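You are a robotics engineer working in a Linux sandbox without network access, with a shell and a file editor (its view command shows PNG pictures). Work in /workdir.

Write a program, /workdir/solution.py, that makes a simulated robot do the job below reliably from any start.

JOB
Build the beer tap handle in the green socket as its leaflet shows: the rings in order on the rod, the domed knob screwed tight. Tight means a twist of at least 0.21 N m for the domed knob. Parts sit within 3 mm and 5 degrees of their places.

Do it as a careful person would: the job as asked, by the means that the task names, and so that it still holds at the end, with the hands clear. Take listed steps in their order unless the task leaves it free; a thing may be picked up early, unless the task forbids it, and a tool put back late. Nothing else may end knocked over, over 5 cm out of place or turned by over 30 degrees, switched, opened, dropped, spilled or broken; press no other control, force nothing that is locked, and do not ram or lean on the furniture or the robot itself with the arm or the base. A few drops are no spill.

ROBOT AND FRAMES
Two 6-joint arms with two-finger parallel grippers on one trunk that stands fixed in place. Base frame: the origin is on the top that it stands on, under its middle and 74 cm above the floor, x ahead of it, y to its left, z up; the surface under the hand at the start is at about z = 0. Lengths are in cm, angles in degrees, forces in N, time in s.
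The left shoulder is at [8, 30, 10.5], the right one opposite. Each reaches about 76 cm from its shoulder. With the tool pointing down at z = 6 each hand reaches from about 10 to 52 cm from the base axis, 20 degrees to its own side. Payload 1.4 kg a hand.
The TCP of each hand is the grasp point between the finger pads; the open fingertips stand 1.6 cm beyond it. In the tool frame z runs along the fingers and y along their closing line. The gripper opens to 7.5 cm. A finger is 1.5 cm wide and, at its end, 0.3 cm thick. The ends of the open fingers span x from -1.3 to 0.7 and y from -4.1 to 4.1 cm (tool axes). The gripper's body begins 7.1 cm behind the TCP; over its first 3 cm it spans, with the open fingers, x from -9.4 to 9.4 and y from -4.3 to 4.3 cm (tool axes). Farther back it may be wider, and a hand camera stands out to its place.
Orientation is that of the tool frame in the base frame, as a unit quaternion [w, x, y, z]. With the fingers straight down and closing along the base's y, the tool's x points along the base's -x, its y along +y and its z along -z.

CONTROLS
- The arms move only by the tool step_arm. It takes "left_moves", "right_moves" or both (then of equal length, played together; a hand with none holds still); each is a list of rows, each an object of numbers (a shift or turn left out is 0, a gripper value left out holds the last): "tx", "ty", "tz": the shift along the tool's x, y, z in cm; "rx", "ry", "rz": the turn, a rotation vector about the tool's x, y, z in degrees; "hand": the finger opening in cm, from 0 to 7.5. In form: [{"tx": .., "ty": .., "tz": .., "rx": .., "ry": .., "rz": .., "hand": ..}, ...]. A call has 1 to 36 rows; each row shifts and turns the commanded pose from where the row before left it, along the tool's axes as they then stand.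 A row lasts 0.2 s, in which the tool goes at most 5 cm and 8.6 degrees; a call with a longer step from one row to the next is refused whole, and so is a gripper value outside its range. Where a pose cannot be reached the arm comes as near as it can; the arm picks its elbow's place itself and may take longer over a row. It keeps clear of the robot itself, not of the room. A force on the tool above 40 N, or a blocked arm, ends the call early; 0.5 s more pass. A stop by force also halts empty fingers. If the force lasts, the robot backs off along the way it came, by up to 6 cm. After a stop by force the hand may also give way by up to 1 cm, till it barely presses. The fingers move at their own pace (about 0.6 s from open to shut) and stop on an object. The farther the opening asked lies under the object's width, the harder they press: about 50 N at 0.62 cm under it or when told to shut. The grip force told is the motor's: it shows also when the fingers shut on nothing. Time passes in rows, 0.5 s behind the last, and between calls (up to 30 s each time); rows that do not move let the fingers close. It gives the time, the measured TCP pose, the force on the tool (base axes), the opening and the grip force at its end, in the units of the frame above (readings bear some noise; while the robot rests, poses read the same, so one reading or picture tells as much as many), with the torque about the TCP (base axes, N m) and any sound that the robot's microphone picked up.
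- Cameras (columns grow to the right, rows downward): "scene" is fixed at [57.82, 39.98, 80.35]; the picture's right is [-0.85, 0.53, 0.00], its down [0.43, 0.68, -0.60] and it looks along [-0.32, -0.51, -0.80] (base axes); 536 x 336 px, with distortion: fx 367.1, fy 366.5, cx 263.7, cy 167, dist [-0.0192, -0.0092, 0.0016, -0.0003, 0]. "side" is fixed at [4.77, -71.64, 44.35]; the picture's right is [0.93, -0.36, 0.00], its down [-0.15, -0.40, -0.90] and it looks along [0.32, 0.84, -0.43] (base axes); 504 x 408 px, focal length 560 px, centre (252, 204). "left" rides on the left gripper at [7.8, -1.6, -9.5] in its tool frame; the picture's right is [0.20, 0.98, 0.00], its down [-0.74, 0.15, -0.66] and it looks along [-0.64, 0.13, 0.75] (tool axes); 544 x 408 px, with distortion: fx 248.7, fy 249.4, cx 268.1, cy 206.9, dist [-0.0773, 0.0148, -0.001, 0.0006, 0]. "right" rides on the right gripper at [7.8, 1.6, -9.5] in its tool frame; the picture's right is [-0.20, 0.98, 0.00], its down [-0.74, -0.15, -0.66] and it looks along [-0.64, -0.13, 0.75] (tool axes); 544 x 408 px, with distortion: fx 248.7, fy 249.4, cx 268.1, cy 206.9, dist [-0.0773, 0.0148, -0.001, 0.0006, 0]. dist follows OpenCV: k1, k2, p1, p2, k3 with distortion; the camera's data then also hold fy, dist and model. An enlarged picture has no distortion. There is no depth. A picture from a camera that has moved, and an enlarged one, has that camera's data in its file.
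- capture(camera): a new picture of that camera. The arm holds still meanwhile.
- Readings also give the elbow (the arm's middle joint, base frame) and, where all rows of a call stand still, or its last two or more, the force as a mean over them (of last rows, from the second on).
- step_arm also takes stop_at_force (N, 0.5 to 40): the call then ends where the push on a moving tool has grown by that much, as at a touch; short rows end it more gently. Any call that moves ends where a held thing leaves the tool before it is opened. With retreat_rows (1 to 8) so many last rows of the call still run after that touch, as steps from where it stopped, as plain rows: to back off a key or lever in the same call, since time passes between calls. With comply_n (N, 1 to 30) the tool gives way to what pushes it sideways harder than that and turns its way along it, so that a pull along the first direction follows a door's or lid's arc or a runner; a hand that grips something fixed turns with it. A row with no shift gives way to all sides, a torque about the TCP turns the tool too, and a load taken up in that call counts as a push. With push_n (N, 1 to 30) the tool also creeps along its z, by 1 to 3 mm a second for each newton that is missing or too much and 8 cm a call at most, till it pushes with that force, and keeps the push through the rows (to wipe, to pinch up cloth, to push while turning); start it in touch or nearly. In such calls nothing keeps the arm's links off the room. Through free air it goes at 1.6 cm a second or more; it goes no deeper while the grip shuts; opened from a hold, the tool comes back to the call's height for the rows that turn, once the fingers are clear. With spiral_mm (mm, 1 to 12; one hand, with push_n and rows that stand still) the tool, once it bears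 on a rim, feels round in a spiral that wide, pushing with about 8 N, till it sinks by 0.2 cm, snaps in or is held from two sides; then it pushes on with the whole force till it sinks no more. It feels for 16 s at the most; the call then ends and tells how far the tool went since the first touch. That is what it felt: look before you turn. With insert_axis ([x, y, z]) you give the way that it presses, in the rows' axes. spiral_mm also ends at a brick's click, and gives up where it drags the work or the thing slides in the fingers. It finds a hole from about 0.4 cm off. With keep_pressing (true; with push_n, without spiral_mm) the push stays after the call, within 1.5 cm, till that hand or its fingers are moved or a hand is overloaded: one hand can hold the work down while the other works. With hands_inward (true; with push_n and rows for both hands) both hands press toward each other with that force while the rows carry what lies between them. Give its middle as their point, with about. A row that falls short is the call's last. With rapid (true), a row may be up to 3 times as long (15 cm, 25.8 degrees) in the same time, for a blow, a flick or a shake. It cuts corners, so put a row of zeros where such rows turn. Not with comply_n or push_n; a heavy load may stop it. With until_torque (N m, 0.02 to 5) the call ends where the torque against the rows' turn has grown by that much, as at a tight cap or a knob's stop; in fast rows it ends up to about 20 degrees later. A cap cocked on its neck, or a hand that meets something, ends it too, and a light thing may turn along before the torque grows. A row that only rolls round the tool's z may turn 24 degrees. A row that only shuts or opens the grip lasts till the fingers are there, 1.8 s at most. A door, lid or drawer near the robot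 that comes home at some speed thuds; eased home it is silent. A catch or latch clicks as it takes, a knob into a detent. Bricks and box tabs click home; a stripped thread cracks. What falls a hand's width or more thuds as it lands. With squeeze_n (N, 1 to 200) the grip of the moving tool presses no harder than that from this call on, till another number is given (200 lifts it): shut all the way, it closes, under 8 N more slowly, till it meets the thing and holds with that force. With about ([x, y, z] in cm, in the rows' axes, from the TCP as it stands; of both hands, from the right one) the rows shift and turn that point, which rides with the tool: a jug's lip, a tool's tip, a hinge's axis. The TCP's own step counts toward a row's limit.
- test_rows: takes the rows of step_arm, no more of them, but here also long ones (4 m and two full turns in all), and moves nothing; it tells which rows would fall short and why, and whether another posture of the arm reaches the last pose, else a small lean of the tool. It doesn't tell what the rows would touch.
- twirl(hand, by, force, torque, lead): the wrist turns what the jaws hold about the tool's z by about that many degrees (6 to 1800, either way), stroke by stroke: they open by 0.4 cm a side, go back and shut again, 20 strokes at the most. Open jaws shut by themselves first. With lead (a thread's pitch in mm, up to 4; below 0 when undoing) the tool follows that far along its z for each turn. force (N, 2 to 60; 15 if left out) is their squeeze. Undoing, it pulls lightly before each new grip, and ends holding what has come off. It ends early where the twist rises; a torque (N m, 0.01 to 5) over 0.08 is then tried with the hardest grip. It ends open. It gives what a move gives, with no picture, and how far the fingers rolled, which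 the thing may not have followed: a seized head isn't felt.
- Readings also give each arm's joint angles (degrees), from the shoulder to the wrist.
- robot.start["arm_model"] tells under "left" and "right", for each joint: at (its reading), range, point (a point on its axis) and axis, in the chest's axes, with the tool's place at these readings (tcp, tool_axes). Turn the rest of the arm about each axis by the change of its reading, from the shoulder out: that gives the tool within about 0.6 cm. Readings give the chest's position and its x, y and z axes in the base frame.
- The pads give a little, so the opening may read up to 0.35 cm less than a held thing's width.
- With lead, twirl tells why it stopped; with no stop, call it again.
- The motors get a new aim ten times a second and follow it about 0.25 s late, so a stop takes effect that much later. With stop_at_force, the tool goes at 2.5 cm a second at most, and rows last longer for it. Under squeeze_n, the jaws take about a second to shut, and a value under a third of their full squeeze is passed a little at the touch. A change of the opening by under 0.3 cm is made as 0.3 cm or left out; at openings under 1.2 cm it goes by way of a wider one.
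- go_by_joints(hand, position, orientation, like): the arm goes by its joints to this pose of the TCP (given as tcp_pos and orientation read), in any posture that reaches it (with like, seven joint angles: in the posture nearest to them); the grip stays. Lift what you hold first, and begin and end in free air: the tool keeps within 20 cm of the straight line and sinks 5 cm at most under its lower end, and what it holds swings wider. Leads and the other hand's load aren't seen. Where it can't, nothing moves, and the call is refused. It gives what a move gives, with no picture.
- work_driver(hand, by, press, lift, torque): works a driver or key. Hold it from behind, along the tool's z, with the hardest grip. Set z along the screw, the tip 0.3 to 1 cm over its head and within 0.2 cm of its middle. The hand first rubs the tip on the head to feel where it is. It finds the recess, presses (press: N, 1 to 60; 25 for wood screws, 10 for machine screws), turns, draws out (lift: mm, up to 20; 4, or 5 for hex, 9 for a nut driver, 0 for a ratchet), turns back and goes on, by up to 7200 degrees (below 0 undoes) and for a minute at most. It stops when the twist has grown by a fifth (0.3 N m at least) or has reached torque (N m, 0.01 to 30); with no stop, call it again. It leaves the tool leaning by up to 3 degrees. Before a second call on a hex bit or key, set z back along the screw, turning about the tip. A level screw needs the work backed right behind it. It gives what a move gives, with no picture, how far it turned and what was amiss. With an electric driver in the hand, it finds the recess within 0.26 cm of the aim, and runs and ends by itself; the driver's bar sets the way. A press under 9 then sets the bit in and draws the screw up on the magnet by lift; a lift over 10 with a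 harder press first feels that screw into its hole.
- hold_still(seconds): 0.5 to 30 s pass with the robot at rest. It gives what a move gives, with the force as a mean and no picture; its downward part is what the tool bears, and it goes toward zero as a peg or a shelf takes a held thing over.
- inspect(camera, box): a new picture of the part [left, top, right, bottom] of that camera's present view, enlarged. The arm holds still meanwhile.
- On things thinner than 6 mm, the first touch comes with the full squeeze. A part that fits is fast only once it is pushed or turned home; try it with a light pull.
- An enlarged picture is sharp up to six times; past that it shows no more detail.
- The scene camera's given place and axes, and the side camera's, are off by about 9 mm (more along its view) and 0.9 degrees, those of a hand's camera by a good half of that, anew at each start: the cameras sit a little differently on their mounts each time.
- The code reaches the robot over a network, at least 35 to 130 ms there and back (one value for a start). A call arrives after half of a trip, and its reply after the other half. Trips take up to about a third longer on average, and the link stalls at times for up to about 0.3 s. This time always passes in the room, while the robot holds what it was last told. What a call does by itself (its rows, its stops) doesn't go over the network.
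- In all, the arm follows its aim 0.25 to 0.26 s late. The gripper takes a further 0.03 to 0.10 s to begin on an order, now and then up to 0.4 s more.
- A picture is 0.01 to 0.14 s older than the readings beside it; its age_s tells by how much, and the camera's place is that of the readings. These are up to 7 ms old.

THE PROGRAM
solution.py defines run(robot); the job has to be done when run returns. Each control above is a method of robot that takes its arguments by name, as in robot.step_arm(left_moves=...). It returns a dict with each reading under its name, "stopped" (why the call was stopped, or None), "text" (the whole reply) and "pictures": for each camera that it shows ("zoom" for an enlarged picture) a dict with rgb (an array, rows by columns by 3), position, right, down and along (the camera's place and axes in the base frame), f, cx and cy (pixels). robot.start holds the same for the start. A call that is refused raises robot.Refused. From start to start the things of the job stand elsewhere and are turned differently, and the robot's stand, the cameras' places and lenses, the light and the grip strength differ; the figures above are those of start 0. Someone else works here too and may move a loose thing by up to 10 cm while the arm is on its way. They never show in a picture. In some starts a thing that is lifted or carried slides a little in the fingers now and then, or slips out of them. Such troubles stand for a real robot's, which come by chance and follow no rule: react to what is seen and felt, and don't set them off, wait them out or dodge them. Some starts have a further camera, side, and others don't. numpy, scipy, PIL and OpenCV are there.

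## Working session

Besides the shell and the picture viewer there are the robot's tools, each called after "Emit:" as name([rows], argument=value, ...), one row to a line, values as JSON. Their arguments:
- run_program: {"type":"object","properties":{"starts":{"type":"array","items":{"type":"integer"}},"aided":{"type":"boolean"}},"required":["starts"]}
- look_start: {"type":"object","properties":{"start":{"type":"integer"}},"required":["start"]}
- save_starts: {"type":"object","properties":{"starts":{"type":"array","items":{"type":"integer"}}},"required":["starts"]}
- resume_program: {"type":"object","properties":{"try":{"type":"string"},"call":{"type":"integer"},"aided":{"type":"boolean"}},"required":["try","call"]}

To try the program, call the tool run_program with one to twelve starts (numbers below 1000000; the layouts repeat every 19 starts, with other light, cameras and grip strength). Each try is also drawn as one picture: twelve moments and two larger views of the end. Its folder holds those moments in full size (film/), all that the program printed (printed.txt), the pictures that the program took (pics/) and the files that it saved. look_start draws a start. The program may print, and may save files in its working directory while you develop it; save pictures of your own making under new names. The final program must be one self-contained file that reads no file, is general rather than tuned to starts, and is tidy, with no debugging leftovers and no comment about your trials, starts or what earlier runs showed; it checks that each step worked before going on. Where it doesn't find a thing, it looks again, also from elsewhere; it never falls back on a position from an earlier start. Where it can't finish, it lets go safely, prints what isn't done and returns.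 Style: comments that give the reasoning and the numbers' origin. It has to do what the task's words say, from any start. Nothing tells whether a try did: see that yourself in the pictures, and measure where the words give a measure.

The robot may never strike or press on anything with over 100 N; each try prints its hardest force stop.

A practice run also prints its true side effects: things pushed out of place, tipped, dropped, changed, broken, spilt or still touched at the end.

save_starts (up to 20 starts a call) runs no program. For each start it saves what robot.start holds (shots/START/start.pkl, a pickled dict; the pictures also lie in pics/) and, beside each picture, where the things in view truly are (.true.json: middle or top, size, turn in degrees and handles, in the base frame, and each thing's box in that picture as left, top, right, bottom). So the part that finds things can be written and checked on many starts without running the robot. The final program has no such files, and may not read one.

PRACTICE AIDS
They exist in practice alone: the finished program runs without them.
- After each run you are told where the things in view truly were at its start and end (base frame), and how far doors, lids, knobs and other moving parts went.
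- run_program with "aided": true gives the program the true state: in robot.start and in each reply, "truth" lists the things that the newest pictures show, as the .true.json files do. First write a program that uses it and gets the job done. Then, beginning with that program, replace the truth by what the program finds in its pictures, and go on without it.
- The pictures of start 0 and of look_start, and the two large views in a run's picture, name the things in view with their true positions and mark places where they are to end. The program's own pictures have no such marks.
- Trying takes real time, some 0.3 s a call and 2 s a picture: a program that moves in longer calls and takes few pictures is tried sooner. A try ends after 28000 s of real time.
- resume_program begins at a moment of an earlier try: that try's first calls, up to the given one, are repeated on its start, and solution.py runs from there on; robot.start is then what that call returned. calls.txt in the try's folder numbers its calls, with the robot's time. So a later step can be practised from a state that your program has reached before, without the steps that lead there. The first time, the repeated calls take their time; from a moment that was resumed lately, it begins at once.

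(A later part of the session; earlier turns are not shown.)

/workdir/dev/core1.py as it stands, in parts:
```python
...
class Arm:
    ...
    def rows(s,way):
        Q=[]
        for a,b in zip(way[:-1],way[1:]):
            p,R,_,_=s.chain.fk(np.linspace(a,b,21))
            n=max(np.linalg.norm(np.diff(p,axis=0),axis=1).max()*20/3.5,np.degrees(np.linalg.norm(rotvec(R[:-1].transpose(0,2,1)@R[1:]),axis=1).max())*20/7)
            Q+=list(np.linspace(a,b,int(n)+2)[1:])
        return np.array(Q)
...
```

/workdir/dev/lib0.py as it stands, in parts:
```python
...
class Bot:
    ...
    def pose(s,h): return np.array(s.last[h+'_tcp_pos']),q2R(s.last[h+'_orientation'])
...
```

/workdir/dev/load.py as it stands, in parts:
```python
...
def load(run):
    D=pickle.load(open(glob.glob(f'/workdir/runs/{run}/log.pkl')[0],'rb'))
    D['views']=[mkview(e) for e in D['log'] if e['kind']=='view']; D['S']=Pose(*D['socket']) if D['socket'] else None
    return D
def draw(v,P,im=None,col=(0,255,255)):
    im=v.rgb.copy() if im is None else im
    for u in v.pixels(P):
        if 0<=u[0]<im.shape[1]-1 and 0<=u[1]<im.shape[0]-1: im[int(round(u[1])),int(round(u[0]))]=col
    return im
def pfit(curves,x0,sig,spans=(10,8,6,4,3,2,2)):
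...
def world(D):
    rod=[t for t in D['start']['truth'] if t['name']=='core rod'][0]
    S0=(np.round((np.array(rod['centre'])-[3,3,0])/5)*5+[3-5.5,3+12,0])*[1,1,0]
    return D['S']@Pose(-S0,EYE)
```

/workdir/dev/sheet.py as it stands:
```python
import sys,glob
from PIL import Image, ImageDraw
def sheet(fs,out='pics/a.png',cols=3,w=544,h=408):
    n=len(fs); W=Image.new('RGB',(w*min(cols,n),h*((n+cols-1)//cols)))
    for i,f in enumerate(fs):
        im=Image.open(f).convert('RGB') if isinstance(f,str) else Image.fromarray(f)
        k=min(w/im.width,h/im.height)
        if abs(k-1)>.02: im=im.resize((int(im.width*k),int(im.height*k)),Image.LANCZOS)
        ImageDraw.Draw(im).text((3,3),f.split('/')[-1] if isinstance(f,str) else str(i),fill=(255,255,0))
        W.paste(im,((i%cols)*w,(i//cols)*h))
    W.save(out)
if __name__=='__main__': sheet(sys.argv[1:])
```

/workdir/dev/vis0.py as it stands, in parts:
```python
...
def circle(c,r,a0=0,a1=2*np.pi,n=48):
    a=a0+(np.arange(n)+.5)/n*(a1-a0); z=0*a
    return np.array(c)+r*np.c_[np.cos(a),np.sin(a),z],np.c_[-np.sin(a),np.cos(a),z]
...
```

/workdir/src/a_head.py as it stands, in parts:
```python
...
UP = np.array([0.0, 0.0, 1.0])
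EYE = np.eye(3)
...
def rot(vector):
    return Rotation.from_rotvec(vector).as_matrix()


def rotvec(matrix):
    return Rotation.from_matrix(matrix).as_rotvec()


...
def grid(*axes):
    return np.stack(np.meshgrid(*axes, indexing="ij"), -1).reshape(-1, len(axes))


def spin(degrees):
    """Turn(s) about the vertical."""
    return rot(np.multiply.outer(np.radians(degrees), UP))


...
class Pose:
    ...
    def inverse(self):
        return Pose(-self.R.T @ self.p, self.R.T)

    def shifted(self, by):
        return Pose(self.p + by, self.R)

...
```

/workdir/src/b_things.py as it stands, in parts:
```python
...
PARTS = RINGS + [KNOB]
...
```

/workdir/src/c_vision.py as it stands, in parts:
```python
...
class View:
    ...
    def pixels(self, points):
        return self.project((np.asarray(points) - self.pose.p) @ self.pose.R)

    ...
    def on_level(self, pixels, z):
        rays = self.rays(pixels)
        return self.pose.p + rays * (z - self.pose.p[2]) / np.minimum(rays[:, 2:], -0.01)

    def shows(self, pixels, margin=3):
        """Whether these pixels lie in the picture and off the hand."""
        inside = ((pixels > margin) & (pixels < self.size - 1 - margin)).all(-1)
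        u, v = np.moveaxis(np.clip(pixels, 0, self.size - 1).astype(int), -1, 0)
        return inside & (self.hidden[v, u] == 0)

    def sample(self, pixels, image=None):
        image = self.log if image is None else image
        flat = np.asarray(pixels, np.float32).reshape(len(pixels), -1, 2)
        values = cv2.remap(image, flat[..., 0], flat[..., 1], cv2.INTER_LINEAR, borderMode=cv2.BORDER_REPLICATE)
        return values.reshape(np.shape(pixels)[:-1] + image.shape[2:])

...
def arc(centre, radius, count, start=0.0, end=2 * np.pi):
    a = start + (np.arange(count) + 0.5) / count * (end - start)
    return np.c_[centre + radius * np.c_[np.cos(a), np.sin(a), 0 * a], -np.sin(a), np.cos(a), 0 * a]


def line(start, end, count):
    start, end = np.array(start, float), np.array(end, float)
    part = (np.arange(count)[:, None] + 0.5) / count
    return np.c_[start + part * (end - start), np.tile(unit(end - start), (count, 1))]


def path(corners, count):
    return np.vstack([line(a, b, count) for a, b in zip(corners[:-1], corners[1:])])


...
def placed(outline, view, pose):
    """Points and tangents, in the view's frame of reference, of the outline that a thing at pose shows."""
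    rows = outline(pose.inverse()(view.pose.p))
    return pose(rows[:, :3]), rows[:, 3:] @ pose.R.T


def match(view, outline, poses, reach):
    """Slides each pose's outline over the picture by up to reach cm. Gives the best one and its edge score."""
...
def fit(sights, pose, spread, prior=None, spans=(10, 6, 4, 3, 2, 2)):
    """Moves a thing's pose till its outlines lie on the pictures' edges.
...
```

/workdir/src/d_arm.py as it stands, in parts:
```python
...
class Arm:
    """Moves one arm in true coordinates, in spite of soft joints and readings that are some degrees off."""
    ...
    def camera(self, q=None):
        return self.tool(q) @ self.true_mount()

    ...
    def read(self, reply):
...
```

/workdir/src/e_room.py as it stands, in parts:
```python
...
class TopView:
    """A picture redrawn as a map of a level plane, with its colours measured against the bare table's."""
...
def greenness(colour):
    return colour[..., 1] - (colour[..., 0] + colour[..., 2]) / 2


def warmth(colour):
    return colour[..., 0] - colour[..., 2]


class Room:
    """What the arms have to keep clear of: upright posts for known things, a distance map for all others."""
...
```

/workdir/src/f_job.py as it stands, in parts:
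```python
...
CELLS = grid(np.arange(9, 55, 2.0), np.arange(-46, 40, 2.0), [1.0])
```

View /workdir/pics/a.png

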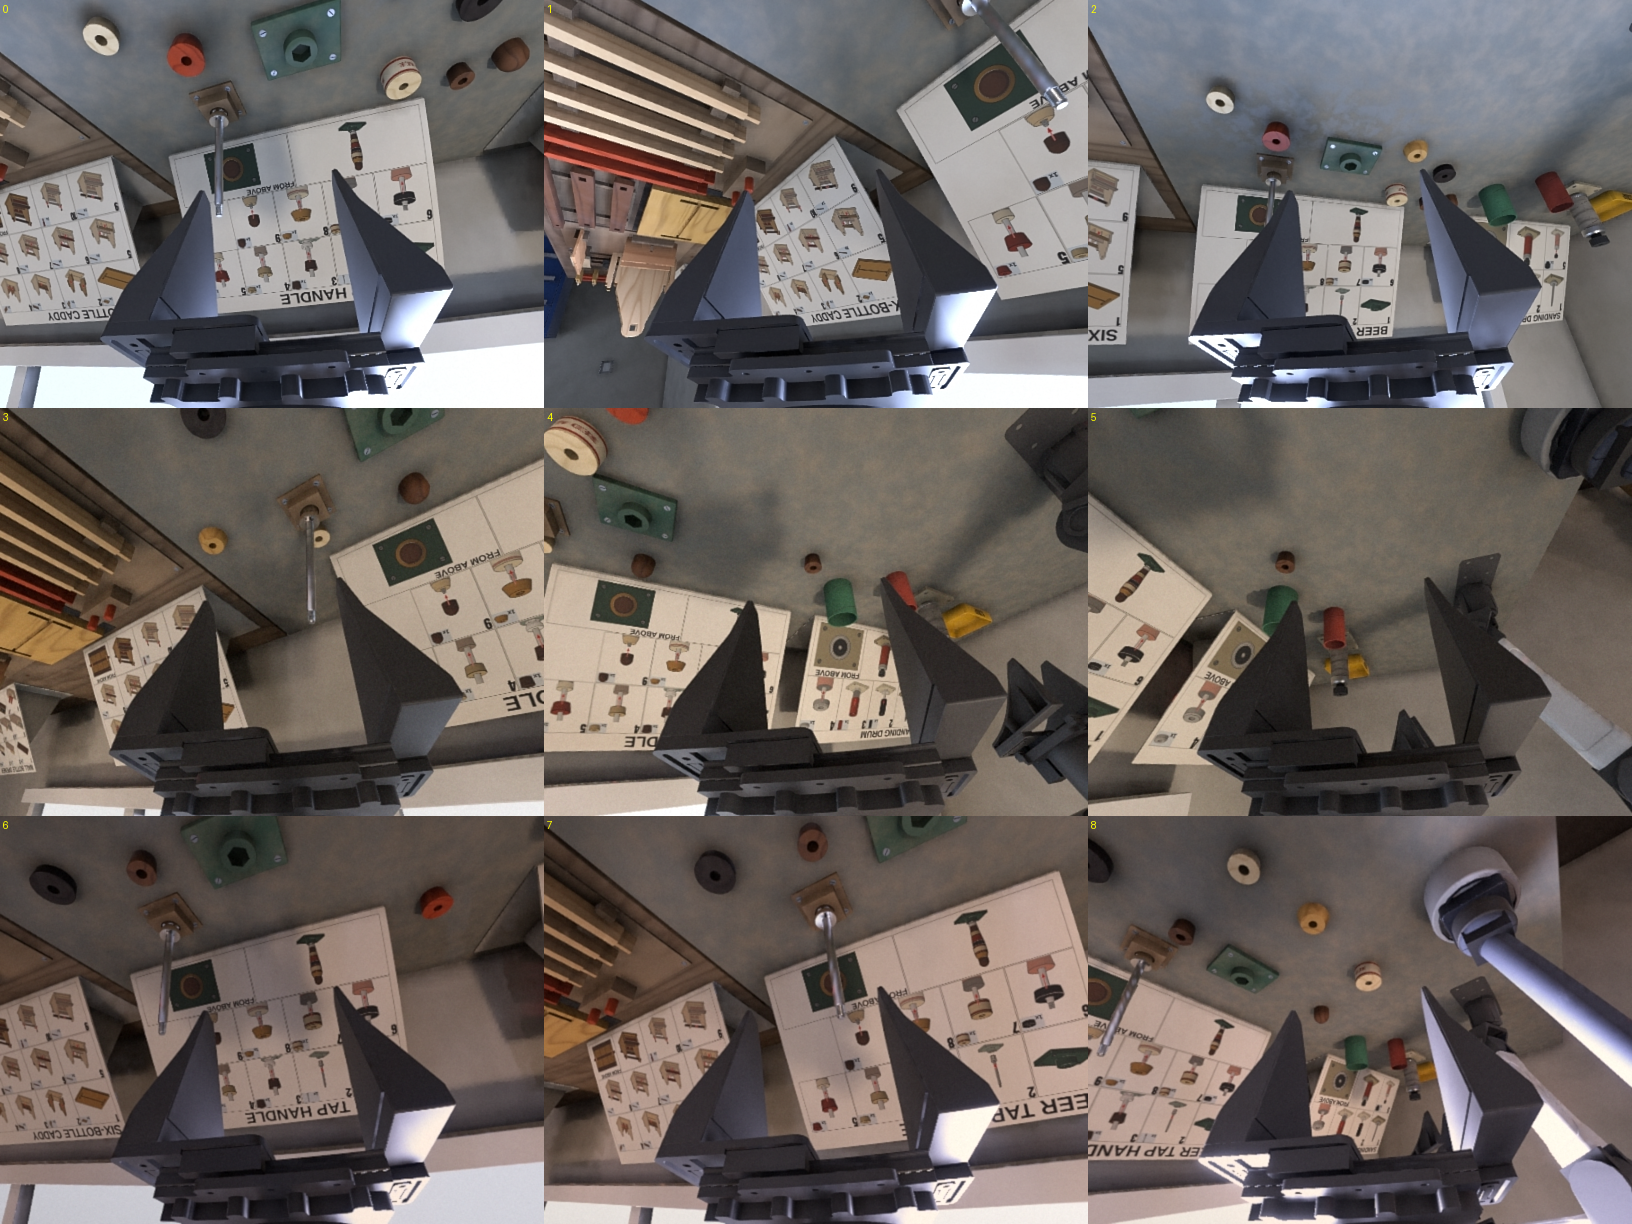

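```bash
cd /workdir && cat > dev/t14.py <<'E'
exec(open('/workdir/dev/load.py').read())
RUNS=['018_start%d'%s for s in (19,20,21,22,23,25,26,27)]
def spots(top):
    c=top.colour; grey=c.mean(2,keepdims=True); c=np.dstack([grey,2*(c-grey)])
    def mean(r0,r1):
        k=np.hypot(*np.ogrid[-18:19,-18:19])*top.CELL; k=np.float32((k>=r0)&(k<r1))
        w=cv2.filter2D(np.float32(top.shown),-1,k)
        return lambda im:(cv2.filter2D(np.float32(im*top.shown[...,None]),-1,k).reshape(im.shape)/np.maximum(w,1)[...,None]), w/k.sum()
    inner,wi=mean(0,1.4); outer,wo=mean(3.2,4.2)
    small=np.uint8(np.clip(128+80*c[::2,::2],0,255))
    bg=(cv2.resize(cv2.medianBlur(small,21),c.shape[1::-1])-128.0)/80
    con=np.linalg.norm(c-bg,axis=2,keepdims=True)
    s=(inner(con)-1.5*outer(con))[...,0]*(wi>.9)*(wo>.5)*(top.range<50)
    pk=(s==ndimage.maximum_filter(s,15))&(s>.04)
    return top.points[pk],s[pk],s
allf=[];allt=[]
for run in RUNS:
    D=load(run); W=world(D); vs=[v for v in D['views'] if v.e['wide']]; T=vs[-1].e['truth']; S=D['S'].p
    res={k.name:[] for k in PARTS}; false=[]
    for v in vs:
        top=TopView(v,1.2); P,s,im=spots(top); used=np.zeros(len(P),bool)
        for k in PARTS:
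            p=W(T[k.name]['centre']); d=np.linalg.norm((P-p)[:,:2],axis=1); used|=d<3
            if v.shows(v.pixels(p+grid([-2,2],[-2,2],[0]))).all() and np.linalg.norm(p-v.pose.p)<48:
                res[k.name].append(int(100*s[d<2].max(initial=0)))
        used|=np.linalg.norm((P-S)[:,:2],axis=1)<6; used|=np.linalg.norm((P-S-[5.5,-12,0])[:,:2],axis=1)<4; used|=P[:,0]>S[0]+14; used|=(P[:,1]<S[1]-31)
        false+=[(int(100*b),*np.int32(a[:2]-S[:2]).tolist()) for a,b in zip(P[~used],s[~used])]
    print(run,{k[:5]:sorted(v) for k,v in res.items()}); print('   false',len(false),sorted(false)[::-1][:12])
E
time python3 dev/t14.py
```

```text
018_start19 {'brown': [76, 79], 'pale ': [43, 46, 47, 47, 48, 49], 'red c': [89, 90, 94, 97, 102, 103, 109, 129, 132], 'black': [72, 79, 81], 'label': [0, 26, 27, 29], 'oak s': [77, 78, 79, 80, 81, 82], 'domed': [66]}
   false 49 [(78, -2, 41), (39, -34, 10), (35, 2, 31), (27, 6, 23), (27, -29, 25), (26, 13, -24), (26, -29, 24), (25, 13, -23), (24, 13, -24), (20, 13, -24), (18, 13, -7), (18, 13, -25)]
018_start20 {'brown': [62, 64, 66, 72, 72, 73, 74, 78, 82], 'pale ': [41, 43, 45, 47, 47], 'red c': [109, 110, 112, 117, 119, 121, 125, 127], 'black': [60, 68, 70, 71], 'label': [0, 0, 0, 34, 36], 'oak s': [85, 89, 89], 'domed': [75, 76, 82, 85]}
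   false 30 [(64, -3, 41), (60, -3, 41), (43, 2, 31), (42, 2, 31), (39, 2, 32), (39, 2, 31), (22, -34, 19), (20, -31, 35), (18, 2, 14), (17, -34, 22), (16, -1, -30), (15, 0, -30)]
018_start21 {'brown': [63, 67, 75], 'pale ': [42, 45, 46, 48], 'red c': [117, 123, 131, 132, 132], 'black': [59], 'label': [0, 19, 20, 23, 23, 23, 25, 30], 'oak s': [85, 87, 87, 88], 'domed': [73, 74, 79, 79, 80, 80, 83, 84, 84, 85]}
   false 39 [(58, -5, 40), (45, 1, 31), (41, 2, 31), (32, 0, 31), (28, -11, -30), (24, 4, 13), (22, 5, 32), (20, -5, 39), (19, -27, 34), (16, -24, 28), (15, 13, 36), (15, -25, 27)]
018_start22 {'brown': [81, 82, 83, 88], 'pale ': [14, 27, 28, 32, 33, 40], 'red c': [109, 110, 123, 130], 'black': [68, 78], 'label': [0, 28, 30, 31, 31, 33, 36, 38], 'oak s': [71, 79, 82, 85, 87], 'domed': [69, 69, 72, 73, 76, 77, 77]}
   false 30 [(69, -3, 42), (62, -2, 40), (43, -34, 27), (39, 3, 31), (39, 2, 32), (37, 2, 31), (36, -34, 18), (34, -28, 35), (32, -34, 23), (20, 4, 30), (20, -2, 23), (20, -30, 35)]
018_start23 {'brown': [71, 71, 80, 88, 88], 'pale ': [42, 44, 45], 'red c': [126, 128, 128, 130, 133, 136, 137, 138], 'black': [0, 0, 74, 78, 78, 78, 83, 85, 89, 90], 'label': [0, 0, 25, 29, 30, 34, 35, 36, 37], 'oak s': [84, 84, 88], 'domed': [79, 81, 85, 86]}
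   false 44 [(58, -3, 41), (42, 3, 31), (42, 3, 31), (41, 2, 31), (34, 7, 43), (27, -20, 35), (24, -19, 36), (23, -19, 36), (17, 13, 0), (16, 0, -30), (15, 7, 31), (14, 13, -1)]
018_start25 {'brown': [77, 84, 86, 89, 92, 96], 'pale ': [42, 48], 'red c': [116, 123, 130, 130, 134], 'black': [], 'label': [0, 0, 34], 'oak s': [78, 82, 82, 83, 83, 84, 84, 85], 'domed': [76, 82, 85]}
   false 43 [(51, -6, 40), (45, 0, 31), (44, 0, 31), (28, -26, 28), (27, 13, 16), (25, 13, 16), (22, 13, 16), (21, -26, 28), (20, -26, 28), (19, -26, 27), (17, -29, 11), (14, -29, 34)]
018_start26 {'brown': [49, 50, 52, 54, 56, 57, 63, 64, 65], 'pale ': [], 'red c': [103, 107, 107, 108, 111, 116, 118, 121], 'black': [0, 0, 46, 53, 54, 55, 56, 62], 'label': [0, 0, 31, 36], 'oak s': [90, 97], 'domed': [94, 94, 96, 97, 99]}
   false 30 [(55, -2, 43), (42, 4, 32), (41, 4, 32), (38, 3, 31), (30, 1, 33), (25, 2, 14), (22, -18, 36), (22, -18, 36), (22, -19, 42), (21, -18, 35), (19, 8, 44), (18, 8, 31)]
018_start27 {'brown': [59, 60, 62, 62, 63, 63, 68, 73], 'pale ': [42], 'red c': [115, 118], 'black': [65, 66, 69, 72], 'label': [0, 0, 0, 41, 48], 'oak s': [85, 85], 'domed': [69, 80, 82, 82, 83]}
   false 54 [(55, -5, 41), (43, 1, 31), (41, 1, 31), (33, -30, 9), (31, 12, 21), (31, -5, 39), (30, -30, 17), (25, -25, 35), (19, -13, 10), (17, -13, 15), (16, -25, 28), (16, -30, 16)]
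real	0m6.237s
user	0m5.900s
sys	0m0.453s
```

```bash
cd /workdir && cat > dev/t15.py <<'E'
exec(open('/workdir/dev/load.py').read())
RUNS=['018_start%d'%s for s in (19,20,21,22,23,25,26,27)]
for run in RUNS:
    D=load(run); W=world(D); vs=[v for v in D['views'] if v.e['wide']][:6]; T=vs[-1].e['truth']; S=D['S']
    t0=time.time()
    fine=[]
    for v in vs:
        g=v.log.mean(2); fine.append(cv2.GaussianBlur(g,(0,0),1.5)-cv2.GaussianBlur(g,(0,0),6))
    sheetp=grid([0],np.arange(-14,14,.5),np.arange(1,22,.5))@rot([0,np.radians(30),0]).T
    def score(d,yaw):
        pts=S.p+[d,0,0]+sheetp@spin(yaw).T
        a=np.array([v.sample(v.pixels(pts),f)*v.shows(v.pixels(pts)) for v,f in zip(vs,fine)])
        return (np.square(a.sum(0)).sum()-np.square(a).sum())/(np.square(a).sum()+1e-9)
    G=grid(np.arange(6,30,.5),np.arange(-9,10,3)); sc=np.array([score(*g) for g in G])
    b=G[sc.argmax()]; far=np.abs(G[:,0]-b[0])>3
    lf=[t for t in D['start']['truth'] if t['name']=='leaflet' and abs(t['centre'][1]-S.p[1])<15]
    print(run,b,round(sc.max(),2),round(sc[far].max(),2),[(np.round(W(t['centre'])-S.p,1),t['yaw'],t['size']) for t in lf],round(time.time()-t0,1))
E
python3 dev/t15.py
```

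```text
018_start19 [13. -3.] 3.31 1.82 [] 0.8
018_start20 [15. -3.] 3.32 1.75 [(array([24.9, -1.6, 13.3]), -92.0, [42.0, 19.3, 26.5])] 0.8
018_start21 [14.5  3. ] 3.04 1.9 [] 0.8
018_start22 [15.5  0. ] 3.59 1.9 [(array([25.7,  7.6, 13.3]), -89.0, [42.0, 19.3, 26.5])] 0.8
018_start23 [14.5  0. ] 3.24 2.1 [(array([24.6, -0.9, 13.3]), -89.0, [42.0, 19.3, 26.5])] 0.8
018_start25 [14.  9.] 2.53 1.93 [(array([25. , -2.4, 13.3]), -88.0, [42.0, 19.3, 26.5])] 0.8
018_start26 [15. -3.] 3.29 2.36 [(array([24.9, -1.9, 13.3]), -88.0, [42.0, 19.3, 26.5])] 0.8
018_start27 [13.5  0. ] 2.88 1.38 [(array([23.6, -4.7, 13.3]), -93.0, [42.0, 19.3, 26.5])] 0.8
```

```bash
cd /workdir && cat > dev/t16.py <<'E'
exec(open('/workdir/dev/load.py').read())
RUNS=['018_start%d'%s for s in (19,20,21,22,23,25,26,27)]
rng=np.random.default_rng(0); rows=[]; bad=[]
for run in RUNS:
    D=load(run); W=world(D); S=D['S']
    for v in D['views']:
        names=[k.name for k in PARTS]
        if v.e['wide'] or v.e['note'] not in names: continue
        i=names.index(v.e['note']); p=W(v.e['truth'][names[i]]['centre'])*[1,1,0]; g=p+rng.normal(0,.7,3)*[1,1,0]
        sh=[];ps=[]
        for k in PARTS:
            pose,sc=match(v,k.outline,[Pose(g,EYE)],2.5)
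            prior=Pose(v.on_level(v.pixels(pose(UP)),1.0)[0]-UP,EYE)
            pose,share=fit([(v,k.outline)],prior,[.5,.5,.1,.003,.003,.001]); sh.append(share); ps.append(pose)
        k=PARTS[i]; pose=ps[i]; eye=pose.inverse()(v.pose.p); near=np.arctan2(eye[1],eye[0])
        face=np.vstack([arc(k.height*UP*(1 if k.bore else .8),r,16)[:,:3] for r in (.8,1.1)])
        ring=pose(arc(0*UP,k.radius+1.2,24,near-2,near+2)[:,:3])
        c=np.median(v.sample(v.pixels(pose(face))),0)-np.median(v.sample(v.pixels(ring)),0)
        d=np.linalg.norm(p-v.pose.p); o=np.delete(sh,i)
        rows.append((i,sh[i],o.max(),d,*c,np.linalg.norm((pose.p-p)[:2])))
        if sh[i]<.62 or sh[i]-o.max()<.12:
            print(run,names[i],np.round(sh,2),round(d)); bad.append(draw(v,placed(k.outline,v,pose)[0]))
R=np.array(rows)
for i,k in enumerate(PARTS):
    r=R[R[:,0]==i]; c=r[:,4:7]; f=np.c_[c.mean(1),warmth(c),greenness(c)]
    print(k.name,len(r),'share',np.percentile(r[:,1],[0,10,50]),'other',np.percentile(r[:,2],[50,100]),'bright',np.percentile(f[:,0],[0,50,100]),'warm',np.percentile(f[:,1],[0,50,100]),'green',np.percentile(f[:,2],[0,50,100]),'err',np.percentile(r[:,7],[50,90]))
sheet(bad[:12],cols=4,w=400,h=300)
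E
time python3 dev/t16.py
```

```text
018_start22 pale ring [0.3  0.58 0.36 0.34 0.27 0.48 0.33] 39
018_start22 pale ring [0.38 0.43 0.29 0.33 0.43 0.34 0.23] 51
018_start26 red cone ring [0.22 0.25 0.47 0.62 0.32 0.24 0.23] 33
018_start26 domed knob [0.34 0.29 0.26 0.26 0.27 0.31 0.5 ] 37
018_start26 label barrel [0.11 0.18 0.23 0.29 0.55 0.31 0.25] 36
brown foot ring 11 share [0.68 0.83 0.92] other [0.42 0.46] bright [-0.36 -0.28 -0.19] warm [0.21 0.41 0.45] green [-0.09 -0.06 -0.05] err [0.14 0.25]
pale ring 8 share [0.43 0.54 0.9 ] other [0.58 0.65] bright [0.49 0.52 0.54] warm [0.05 0.19 0.23] green [-0.02  0.02  0.03] err [0.16 0.2 ]
red cone ring 12 share [0.47 0.85 0.95] other [0.48 0.67] bright [-0.21 -0.17  0.1 ] warm [0.4  0.93 0.97] green [-0.25 -0.23 -0.22] err [0.18 0.26]
black ring 9 share [0.63 0.83 0.91] other [0.4  0.56] bright [-0.67 -0.64 -0.39] warm [-0.12 -0.01  0.03] green [-0.05 -0.04 -0.03] err [0.16 0.21]
label barrel 12 share [0.55 0.76 0.84] other [0.44 0.5 ] bright [0.35 0.5  0.54] warm [0.16 0.2  0.23] green [0.01 0.03 0.05] err [0.18 0.25]
oak shoulder ring 8 share [0.72 0.76 0.8 ] other [0.46 0.55] bright [0.15 0.17 0.21] warm [0.54 0.6  0.62] green [0.08 0.08 0.1 ] err [0.14 0.2 ]
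domed knob 11 share [0.5  0.88 0.94] other [0.4  0.43] bright [-0.42 -0.37 -0.32] warm [0.37 0.42 0.47] green [-0.08 -0.07 -0.05] err [0.19 0.23]
real	0m8.830s
user	0m8.742s
sys	0m0.228s
```

View /workdir/pics/a.png

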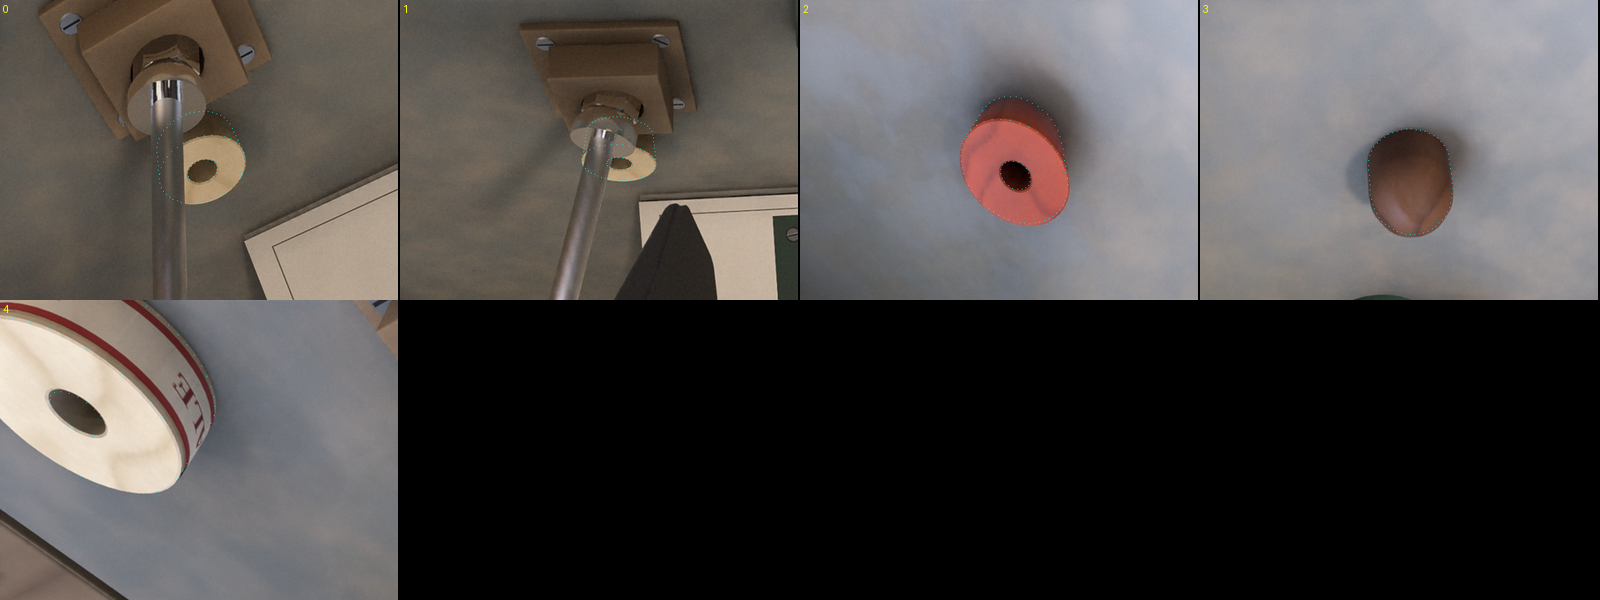

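```bash
cd /workdir && cat > dev/t17.py <<'E'
exec(open('/workdir/dev/load.py').read())
RUNS=['018_start%d'%s for s in (19,20,21,22,23,25,26,27)]
class R: pass
for run in RUNS:
    D=load(run); W=world(D); S=D['S']; r=R(); r.start=D['start']; a=Arm(r,'right'); A=D['arms']['right']; a.errors=A['errors']
    out=[]
    for q,p,Rm,m in A['sightings']:
        c=a.camera(q); out.append((round(float(np.linalg.norm(c(Pose(p,Rm).inverse()(m))-m)),2),round(float(np.degrees(np.linalg.norm(rotvec(Rm@c.R.T)))),2)))
    zs=[]
    for v in D['views']:
        k=[k for k in PARTS if k.name==v.e['note']]
        if v.e['wide'] or not k: continue
        k=k[0]; p=W(v.e['truth'][k.name]['centre'])*[1,1,0]
        pose,sc=match(v,k.outline,[Pose(p,EYE)],1.5)
        pose,share=fit([(v,k.outline)],pose,[1,1,1,.003,.003,.001]); zs.append((round(float(pose.p[2]),1),round(float(share),2)))
    print(run,out,'yaw',np.degrees(rotvec(S.R)[2]).round(1)); print('   ',zs)
E
python3 dev/t17.py
```

```text
018_start19 [(0.08, 0.13), (0.19, 0.57), (0.04, 0.18), (0.08, 0.19), (0.12, 0.16)] yaw -0.6
    [(-0.0, 0.92), (0.2, 0.89), (0.1, 0.97), (0.1, 0.83), (-0.0, 0.86), (0.1, 0.91), (0.0, 0.93), (-0.1, 0.91), (-0.0, 0.84), (0.0, 0.76), (-0.1, 0.98), (0.1, 0.89), (0.1, 0.98), (0.0, 0.91), (0.1, 0.78), (0.1, 0.72), (-0.0, 0.98)]
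018_start20 [(0.1, 0.16), (0.06, 0.13), (0.03, 0.08), (0.01, 0.09), (0.02, 0.09)] yaw -0.3
    [(0.0, 0.96), (0.1, 0.77), (-0.2, 0.93), (-0.0, 0.92), (-0.3, 0.9), (-0.2, 0.97), (-0.1, 0.78), (-0.3, 0.98)]
018_start21 [(0.07, 0.18), (0.02, 0.14), (0.05, 0.16), (0.13, 0.19), (0.05, 0.2)] yaw 2.7
    [(-0.1, 0.97), (-0.1, 0.85), (-0.0, 0.91), (-0.1, 0.97), (-0.0, 0.86), (0.0, 0.89)]
018_start22 [(0.08, 0.12), (0.05, 0.13), (0.05, 0.07), (0.04, 0.05), (0.06, 0.08)] yaw -1.8
    [(0.4, 0.67), (0.1, 0.82), (-0.1, 0.95), (-0.3, 0.96), (-0.1, 0.96), (0.7, 0.52), (0.0, 0.98), (-0.0, 0.88), (0.1, 0.81), (0.1, 0.76), (-0.1, 0.95)]
018_start23 [(0.01, 0.06), (0.01, 0.09), (0.04, 0.09), (0.05, 0.06), (0.04, 0.07)] yaw 0.2
    [(-0.2, 0.97), (-0.1, 0.84), (-0.1, 0.97), (-0.2, 0.98), (-0.2, 0.95), (-0.2, 0.99), (-0.1, 0.8)]
018_start25 [(0.02, 0.05), (0.04, 0.08), (0.09, 0.23), (0.05, 0.09), (0.04, 0.07)] yaw 4.0
    [(-0.1, 0.96), (-0.1, 0.87), (-0.1, 0.95), (0.1, 0.89), (-0.2, 0.88), (0.0, 0.77), (0.0, 0.81), (-0.0, 0.95)]
018_start26 [(0.08, 0.23), (0.15, 0.21), (0.12, 0.18), (0.08, 0.47), (0.18, 0.76)] yaw -2.0
    [(0.4, 0.91), (0.4, 0.88), (0.8, 0.83), (0.7, 1.0), (0.7, 0.94), (0.3, 0.7)]
018_start27 [(0.1, 0.11), (0.16, 0.59), (0.09, 0.15), (0.06, 0.1), (0.07, 0.23)] yaw 2.4
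    [(-0.0, 0.95), (-0.1, 0.9), (-0.0, 0.91), (-0.0, 0.92), (0.1, 0.95), (0.1, 0.85), (0.0, 0.85), (-0.1, 0.92)]
```

```bash
cd /workdir && cat > dev/t18.py <<'E'
exec(open('/workdir/dev/load.py').read())
class R: pass
ims=[]
for run in ['018_start26','018_start19','018_start27']:
    D=load(run); S=D['S']; r=R(); r.start=D['start']; a=Arm(r,'right'); A=D['arms']['right']; a.errors=A['errors']
    print(run,A['tcp'],'\n',np.degrees(a.errors[:3]).round(1).tolist(),a.errors[3:].round(3).tolist())
    for j,(q,p,Rm,m) in enumerate(A['sightings']):
        v=[v for v in D['views'] if np.allclose(v.q,q) and not v.e['wide']][0]; c=a.camera(q); v.pose=Pose(p,Rm)
        pose,share=fit([(v,socket_outline)],S,[1,1,1,.1,.1,.1],spans=(3,2,2))
        print(j,np.degrees(q).round(0),'turn',np.degrees(rotvec(Rm@c.R.T)),'share %.2f'%share,'dist %.0f'%np.linalg.norm(p-m),'refit',np.degrees(rotvec(pose.R@S.R.T)))
        if run=='018_start26' or j==1: ims.append(draw(v,placed(socket_outline,v,S)[0],col=(255,0,255)))
sheet(ims[:6])
E
python3 dev/t18.py
```

```text
018_start26 [ 0.05 -0.48 12.58] 
 [[-1.3, -0.2, 1.3, -1.5, 0.9, -2.5], [0.0, -0.6, 0.5, -0.4, 0.2, -0.0], [0.1, -0.2, 0.4, -0.1, -1.2, -0.5]] [[-0.403, 2.18, 0.27, 0.003, -0.019, -0.01], [-0.231, -0.132, -0.605, -0.001, 0.024, 0.0]]
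0 [ 18. -37. 108.  81.  86.  -7.] turn [ 0.11 -0.19  0.07] share 0.98 dist 34 refit [-0.  0. -0.]
1 [ 40. -25. 102.  81.  85. -12.] turn [-0.15  0.12 -0.09] share 1.00 dist 32 refit [-0. -0. -0.]
2 [ 61. -31. 104.  80.  88.  -3.] turn [ 0.03 -0.15 -0.08] share 0.90 dist 34 refit [ 0.  0. -0.]
3 [ 73. -24. 100.  80.  96.  12.] turn [-0.33 -0.08 -0.34] share 0.86 dist 35 refit [-0.06  0.05 -0.03]
4 [ 65. -12.  93.  81.  99.  25.] turn [0.34 0.34 0.59] share 0.80 dist 34 refit [ 0.02 -0.04  0.02]
018_start19 [-0.09 -0.21 13.59] 
 [[-0.5, -0.2, 0.3, -2.1, 0.3, -0.8], [-0.0, 0.4, 0.5, 0.2, -0.0, 0.0], [-0.0, 0.1, 0.1, -0.3, 0.1, -0.2]] [[-0.351, 1.303, 0.205, -0.001, -0.012, -0.004], [0.705, 0.2, -1.091, -0.001, 0.017, -0.005]]
0 [ 21.  -8.  90.  81.  70. -47.] turn [ 0.12 -0.03  0.02] share 0.95 dist 39 refit [ 0. -0.  0.]
1 [61.  6. 75. 79. 87. -9.] turn [-0.55  0.1  -0.11] share 0.88 dist 36 refit [-0.   -0.01  0.  ]
2 [ 76. -34. 108.  77.  96.  12.] turn [0.16 0.06 0.03] share 0.91 dist 47 refit [ 0. -0. -0.]
3 [ 16. -21.  99.  75.  95.  10.] turn [ 0.07 -0.04  0.17] share 0.91 dist 40 refit [-0.  0.  0.]
4 [ 65.   9.  75.  78. 116.  54.] turn [ 0.   -0.1  -0.12] share 0.93 dist 36 refit [-0. -0.  0.]
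018_start27 [ 0.12 -0.05 13.76] 
 [[0.9, -0.1, 1.2, 0.8, -4.7, 2.9], [0.0, 0.6, 0.3, -0.2, -0.0, -0.0], [-0.0, 0.3, 0.1, 0.3, -0.0, -0.0]] [[4.078, -2.204, 0.314, -0.006, -0.012, 0.007], [1.277, 0.043, -1.257, -0.003, 0.004, 0.002]]
0 [ 12. -22. 100.  76.  83. -15.] turn [ 0.07  0.04 -0.08] share 0.91 dist 37 refit [-0.   -0.01 -0.  ]
1 [50. -1. 82. 82. 92.  6.] turn [-0.5  -0.02 -0.3 ] share 0.91 dist 34 refit [-0.   -0.   -0.01]
2 [ 62. -32. 107.  78.  97.  14.] turn [ 0.12 -0.05  0.07] share 0.84 dist 40 refit [ 0.01 -0.01  0.01]
3 [ 66.   9.  73.  75. 112.  41.] turn [0.05 0.   0.09] share 0.86 dist 34 refit [0. 0. 0.]
4 [-14.  -6.  89.  81.  67. -55.] turn [0.09 0.02 0.21] share 0.93 dist 41 refit [-0. -0. -0.]
```

View /workdir/pics/a.png

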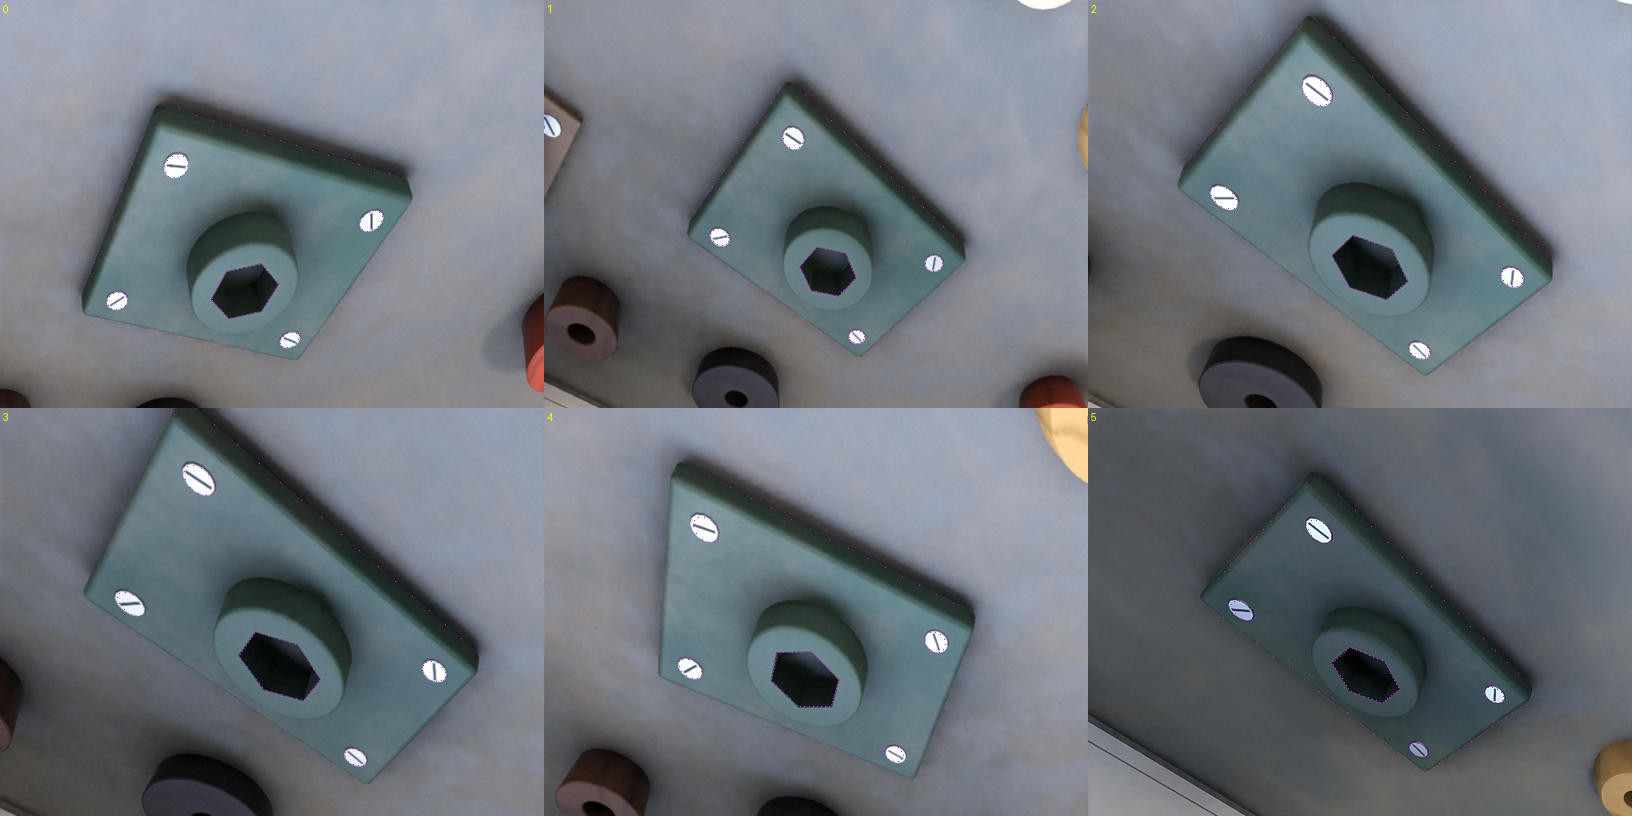

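```bash
cd /workdir && cat > dev/t19.py <<'E'
exec(open('/workdir/dev/load.py').read())
RUNS=['018_start%d'%s for s in (19,20,21,22,23,25,26,27)]
def sq(h,z): return np.array([(-h,-h,z),(h,-h,z),(h,h,z),(-h,h,z),(-h,-h,z)])
ims=[]
for run in RUNS:
    D=load(run); W=world(D); S=D['S']; H=S@Pose(np.array([5.5,-12,0]),EYE)
    vs=[v for v in D['views'] if v.e['note']=='core rod' and not v.e['wide']]
    for v in vs[:1]:
        P=np.vstack([path(sq(3,0),30)[:,:3],path(sq(2,2.3),20)[:,:3],*[arc(c,.35,12)[:,:3] for c in grid([-2.4,2.4],[-2.4,2.4],[.5])]])
        im=draw(v,H(P),col=(0,255,0)); c=v.pixels(H(UP*2)).astype(int); 
        ims.append(cv2.resize(cv2.getRectSubPix(im,(272,204),(int(c[0]),int(c[1]))),None,fx=2,fy=2,interpolation=cv2.INTER_CUBIC))
sheet(ims[:6])
E
python3 dev/t19.py
```

```text
(no output)
```

View /workdir/pics/a.png

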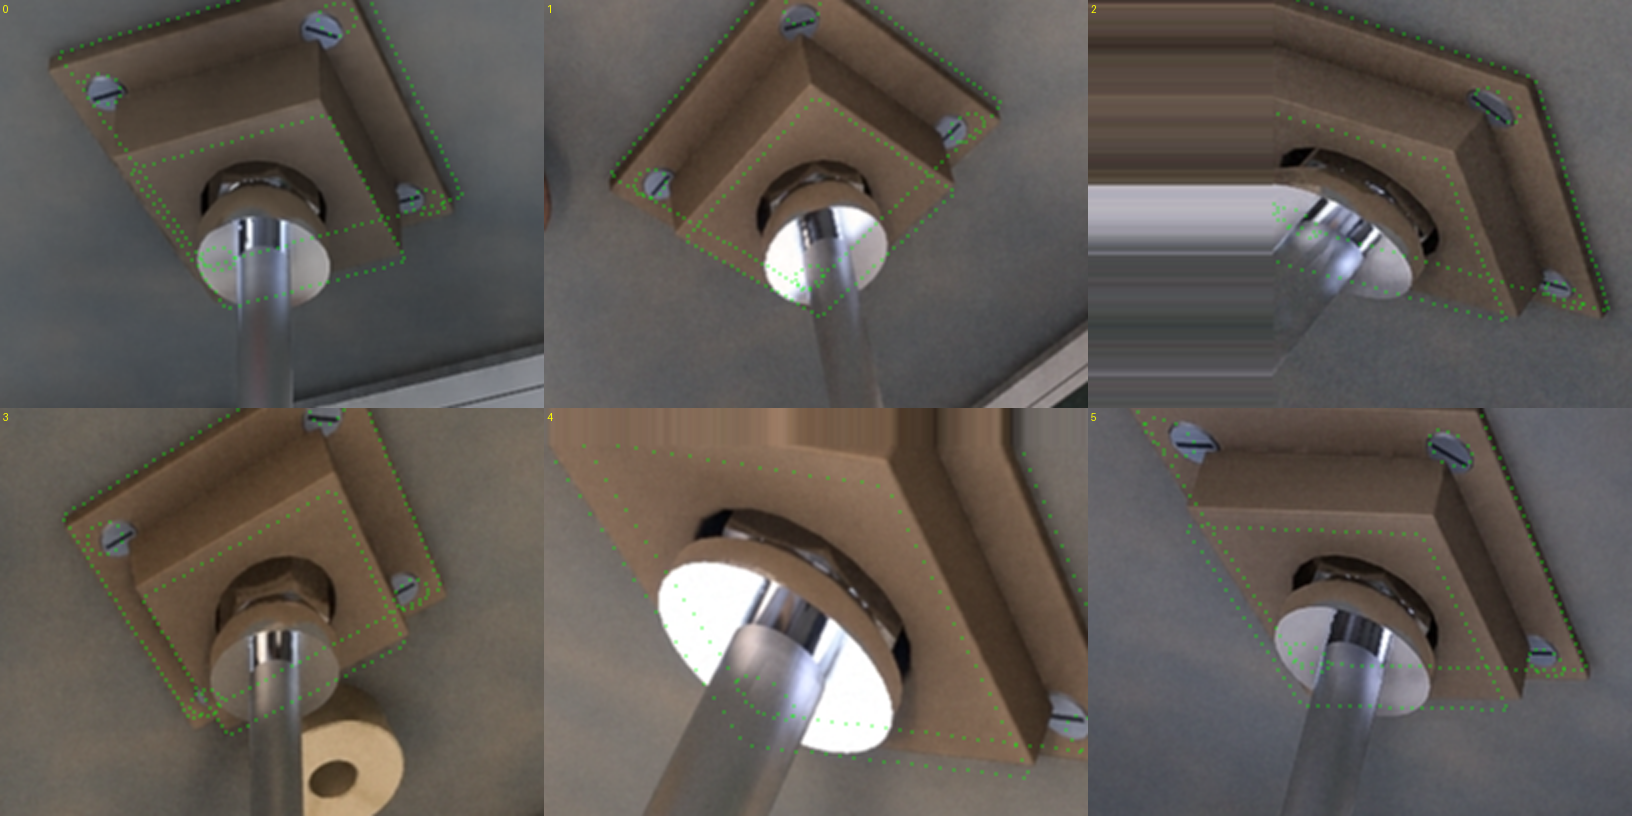

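```bash
cd /workdir && cat > dev/t20.py <<'E'
exec(open('/workdir/dev/load.py').read())
RUNS=['018_start%d'%s for s in (19,20,21,22,23,25,27)]
def sq(h,z): return np.array([(-h,-h,z),(h,-h,z),(h,h,z),(-h,h,z),(-h,-h,z)])
def outline(eye,x):
    ph,pt,bh,bt,so,sz,hr=x; rows=[path(sq(bh,bt),10)]
    near=np.arctan2(eye[1],eye[0]); rows.append(arc(bt*UP,hr,14,near-1.2,near+1.2))
    cs=grid([-so,so],[-so,so],[sz]); cs=cs[np.argsort(-cs@np.array([np.cos(near),np.sin(near),0]))[:3]]
    rows+=[arc(c,.355,10) for c in cs]
    c=sq(ph,0); mids=(c[:-1]+c[1:])/2
    for j in np.argsort(-mids@eye)[:2]: rows.append(line(c[j],c[j+1],12))
    return np.vstack(rows)
out=[];ims=[]
for run in RUNS:
    D=load(run); W=world(D); S=D['S']; H=S@Pose(np.array([5.5,-12,0]),EYE)
    vs=[v for v in D['views'] if v.e['note']=='core rod' and not v.e['wide']]
    def curves(x):
        r=[]
        for i,v in enumerate(vs):
            P=H.shifted(np.r_[x[7+2*i:9+2*i],0]); a,b=placed(lambda e:outline(e,x[:7]),v,P); r.append((v,np.c_[a,b]))
        return r
    x,sh,sd=pfit(curves,[2.95,.4,2.05,2.05,2.25,.5,1.25]+[0,0]*len(vs),[.2,.1,.2,.3,.2,.2,.1]+[.2,.2]*len(vs),(10,8,8,6,4,3,2,2))
    print(run,len(vs),x[:7],round(sh,2)); out.append(x[:7]); v,r=curves(x)[0]; ims.append(draw(v,r[:,:3],col=(0,255,0)))
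print(np.median(out,0)); sheet(ims[:6])
E
python3 dev/t20.py
```

```text
018_start19 4 [3.01 0.4  2.1  1.95 2.21 0.44 1.19] 0.83
018_start20 4 [3.   0.4  2.1  1.95 2.2  0.46 1.19] 0.79
018_start21 4 [2.99 0.4  2.09 1.94 2.19 0.46 1.19] 0.7
018_start22 3 [2.95 0.4  2.1  2.01 2.21 0.53 1.18] 0.82
018_start23 3 [2.93 0.4  2.09 2.01 2.19 0.53 1.18] 0.7
018_start25 4 [3.   0.4  2.12 1.68 2.22 0.17 1.2 ] 0.83
018_start27 4 [2.98 0.4  2.12 1.71 2.22 0.2  1.2 ] 0.83
[2.99 0.4  2.1  1.95 2.21 0.46 1.19]
```

```bash
cd /workdir
cat > dev/t21.py <<'E'
exec(open('/workdir/dev/load.py').read())
RUNS=['018_start%d'%s for s in (19,20,21,22,23,25,26,27)]
ims=[]
for run in RUNS:
    D=load(run); W=world(D); S=D['S']; vs=[v for v in D['views'] if v.e['wide']]; T=vs[-1].e['truth']; t0=time.time()
    near=CELLS[(np.linalg.norm(CELLS-S.p,axis=1)<22)&(CELLS[:,0]<S.p[0]+10)]*[1,1,0]
    table=np.median(np.vstack([v.sample(v.pixels(near))[v.shows(v.pixels(near))] for v in vs]),0)
    cells=(grid(*[np.arange(n) for n in (64,120,16)])+Room.CORNER).reshape(64*120,16,3)
    seen=np.zeros(cells.shape[:2]); hit=seen.copy()
    for v in vs:
        px=v.pixels(cells); c=v.sample(px)-table; c-=c.mean(-1,keepdims=True); ok=v.shows(px)
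        seen+=ok; hit+=ok&(np.linalg.norm(c,axis=-1)>.17)
    full=(hit>=2)&(hit>=.8*seen); h=np.cumprod(full,1).sum(1).reshape(64,120)
    im=cv2.applyColorMap(np.uint8(h*15),cv2.COLORMAP_TURBO)[...,::-1].copy(); im[seen[:,0].reshape(64,120)<2]=90; im=cv2.resize(im,None,fx=5,fy=5,interpolation=cv2.INTER_NEAREST)
    for n,t in T.items():
        p=(W(t['centre'])-Room.CORNER+.5)*5; cv2.circle(im,(int(p[1]),int(p[0])),int(min(t['size'][0],6)*2.5),(255,255,255),1)
    ims.append(im); print(round(time.time()-t0,1),end=' ')
sheet(ims,cols=2,w=600,h=320)
E
python3 dev/t21.py
```

```text
0.2 0.2 0.2 0.2 0.2 0.2 0.2 0.2 
```

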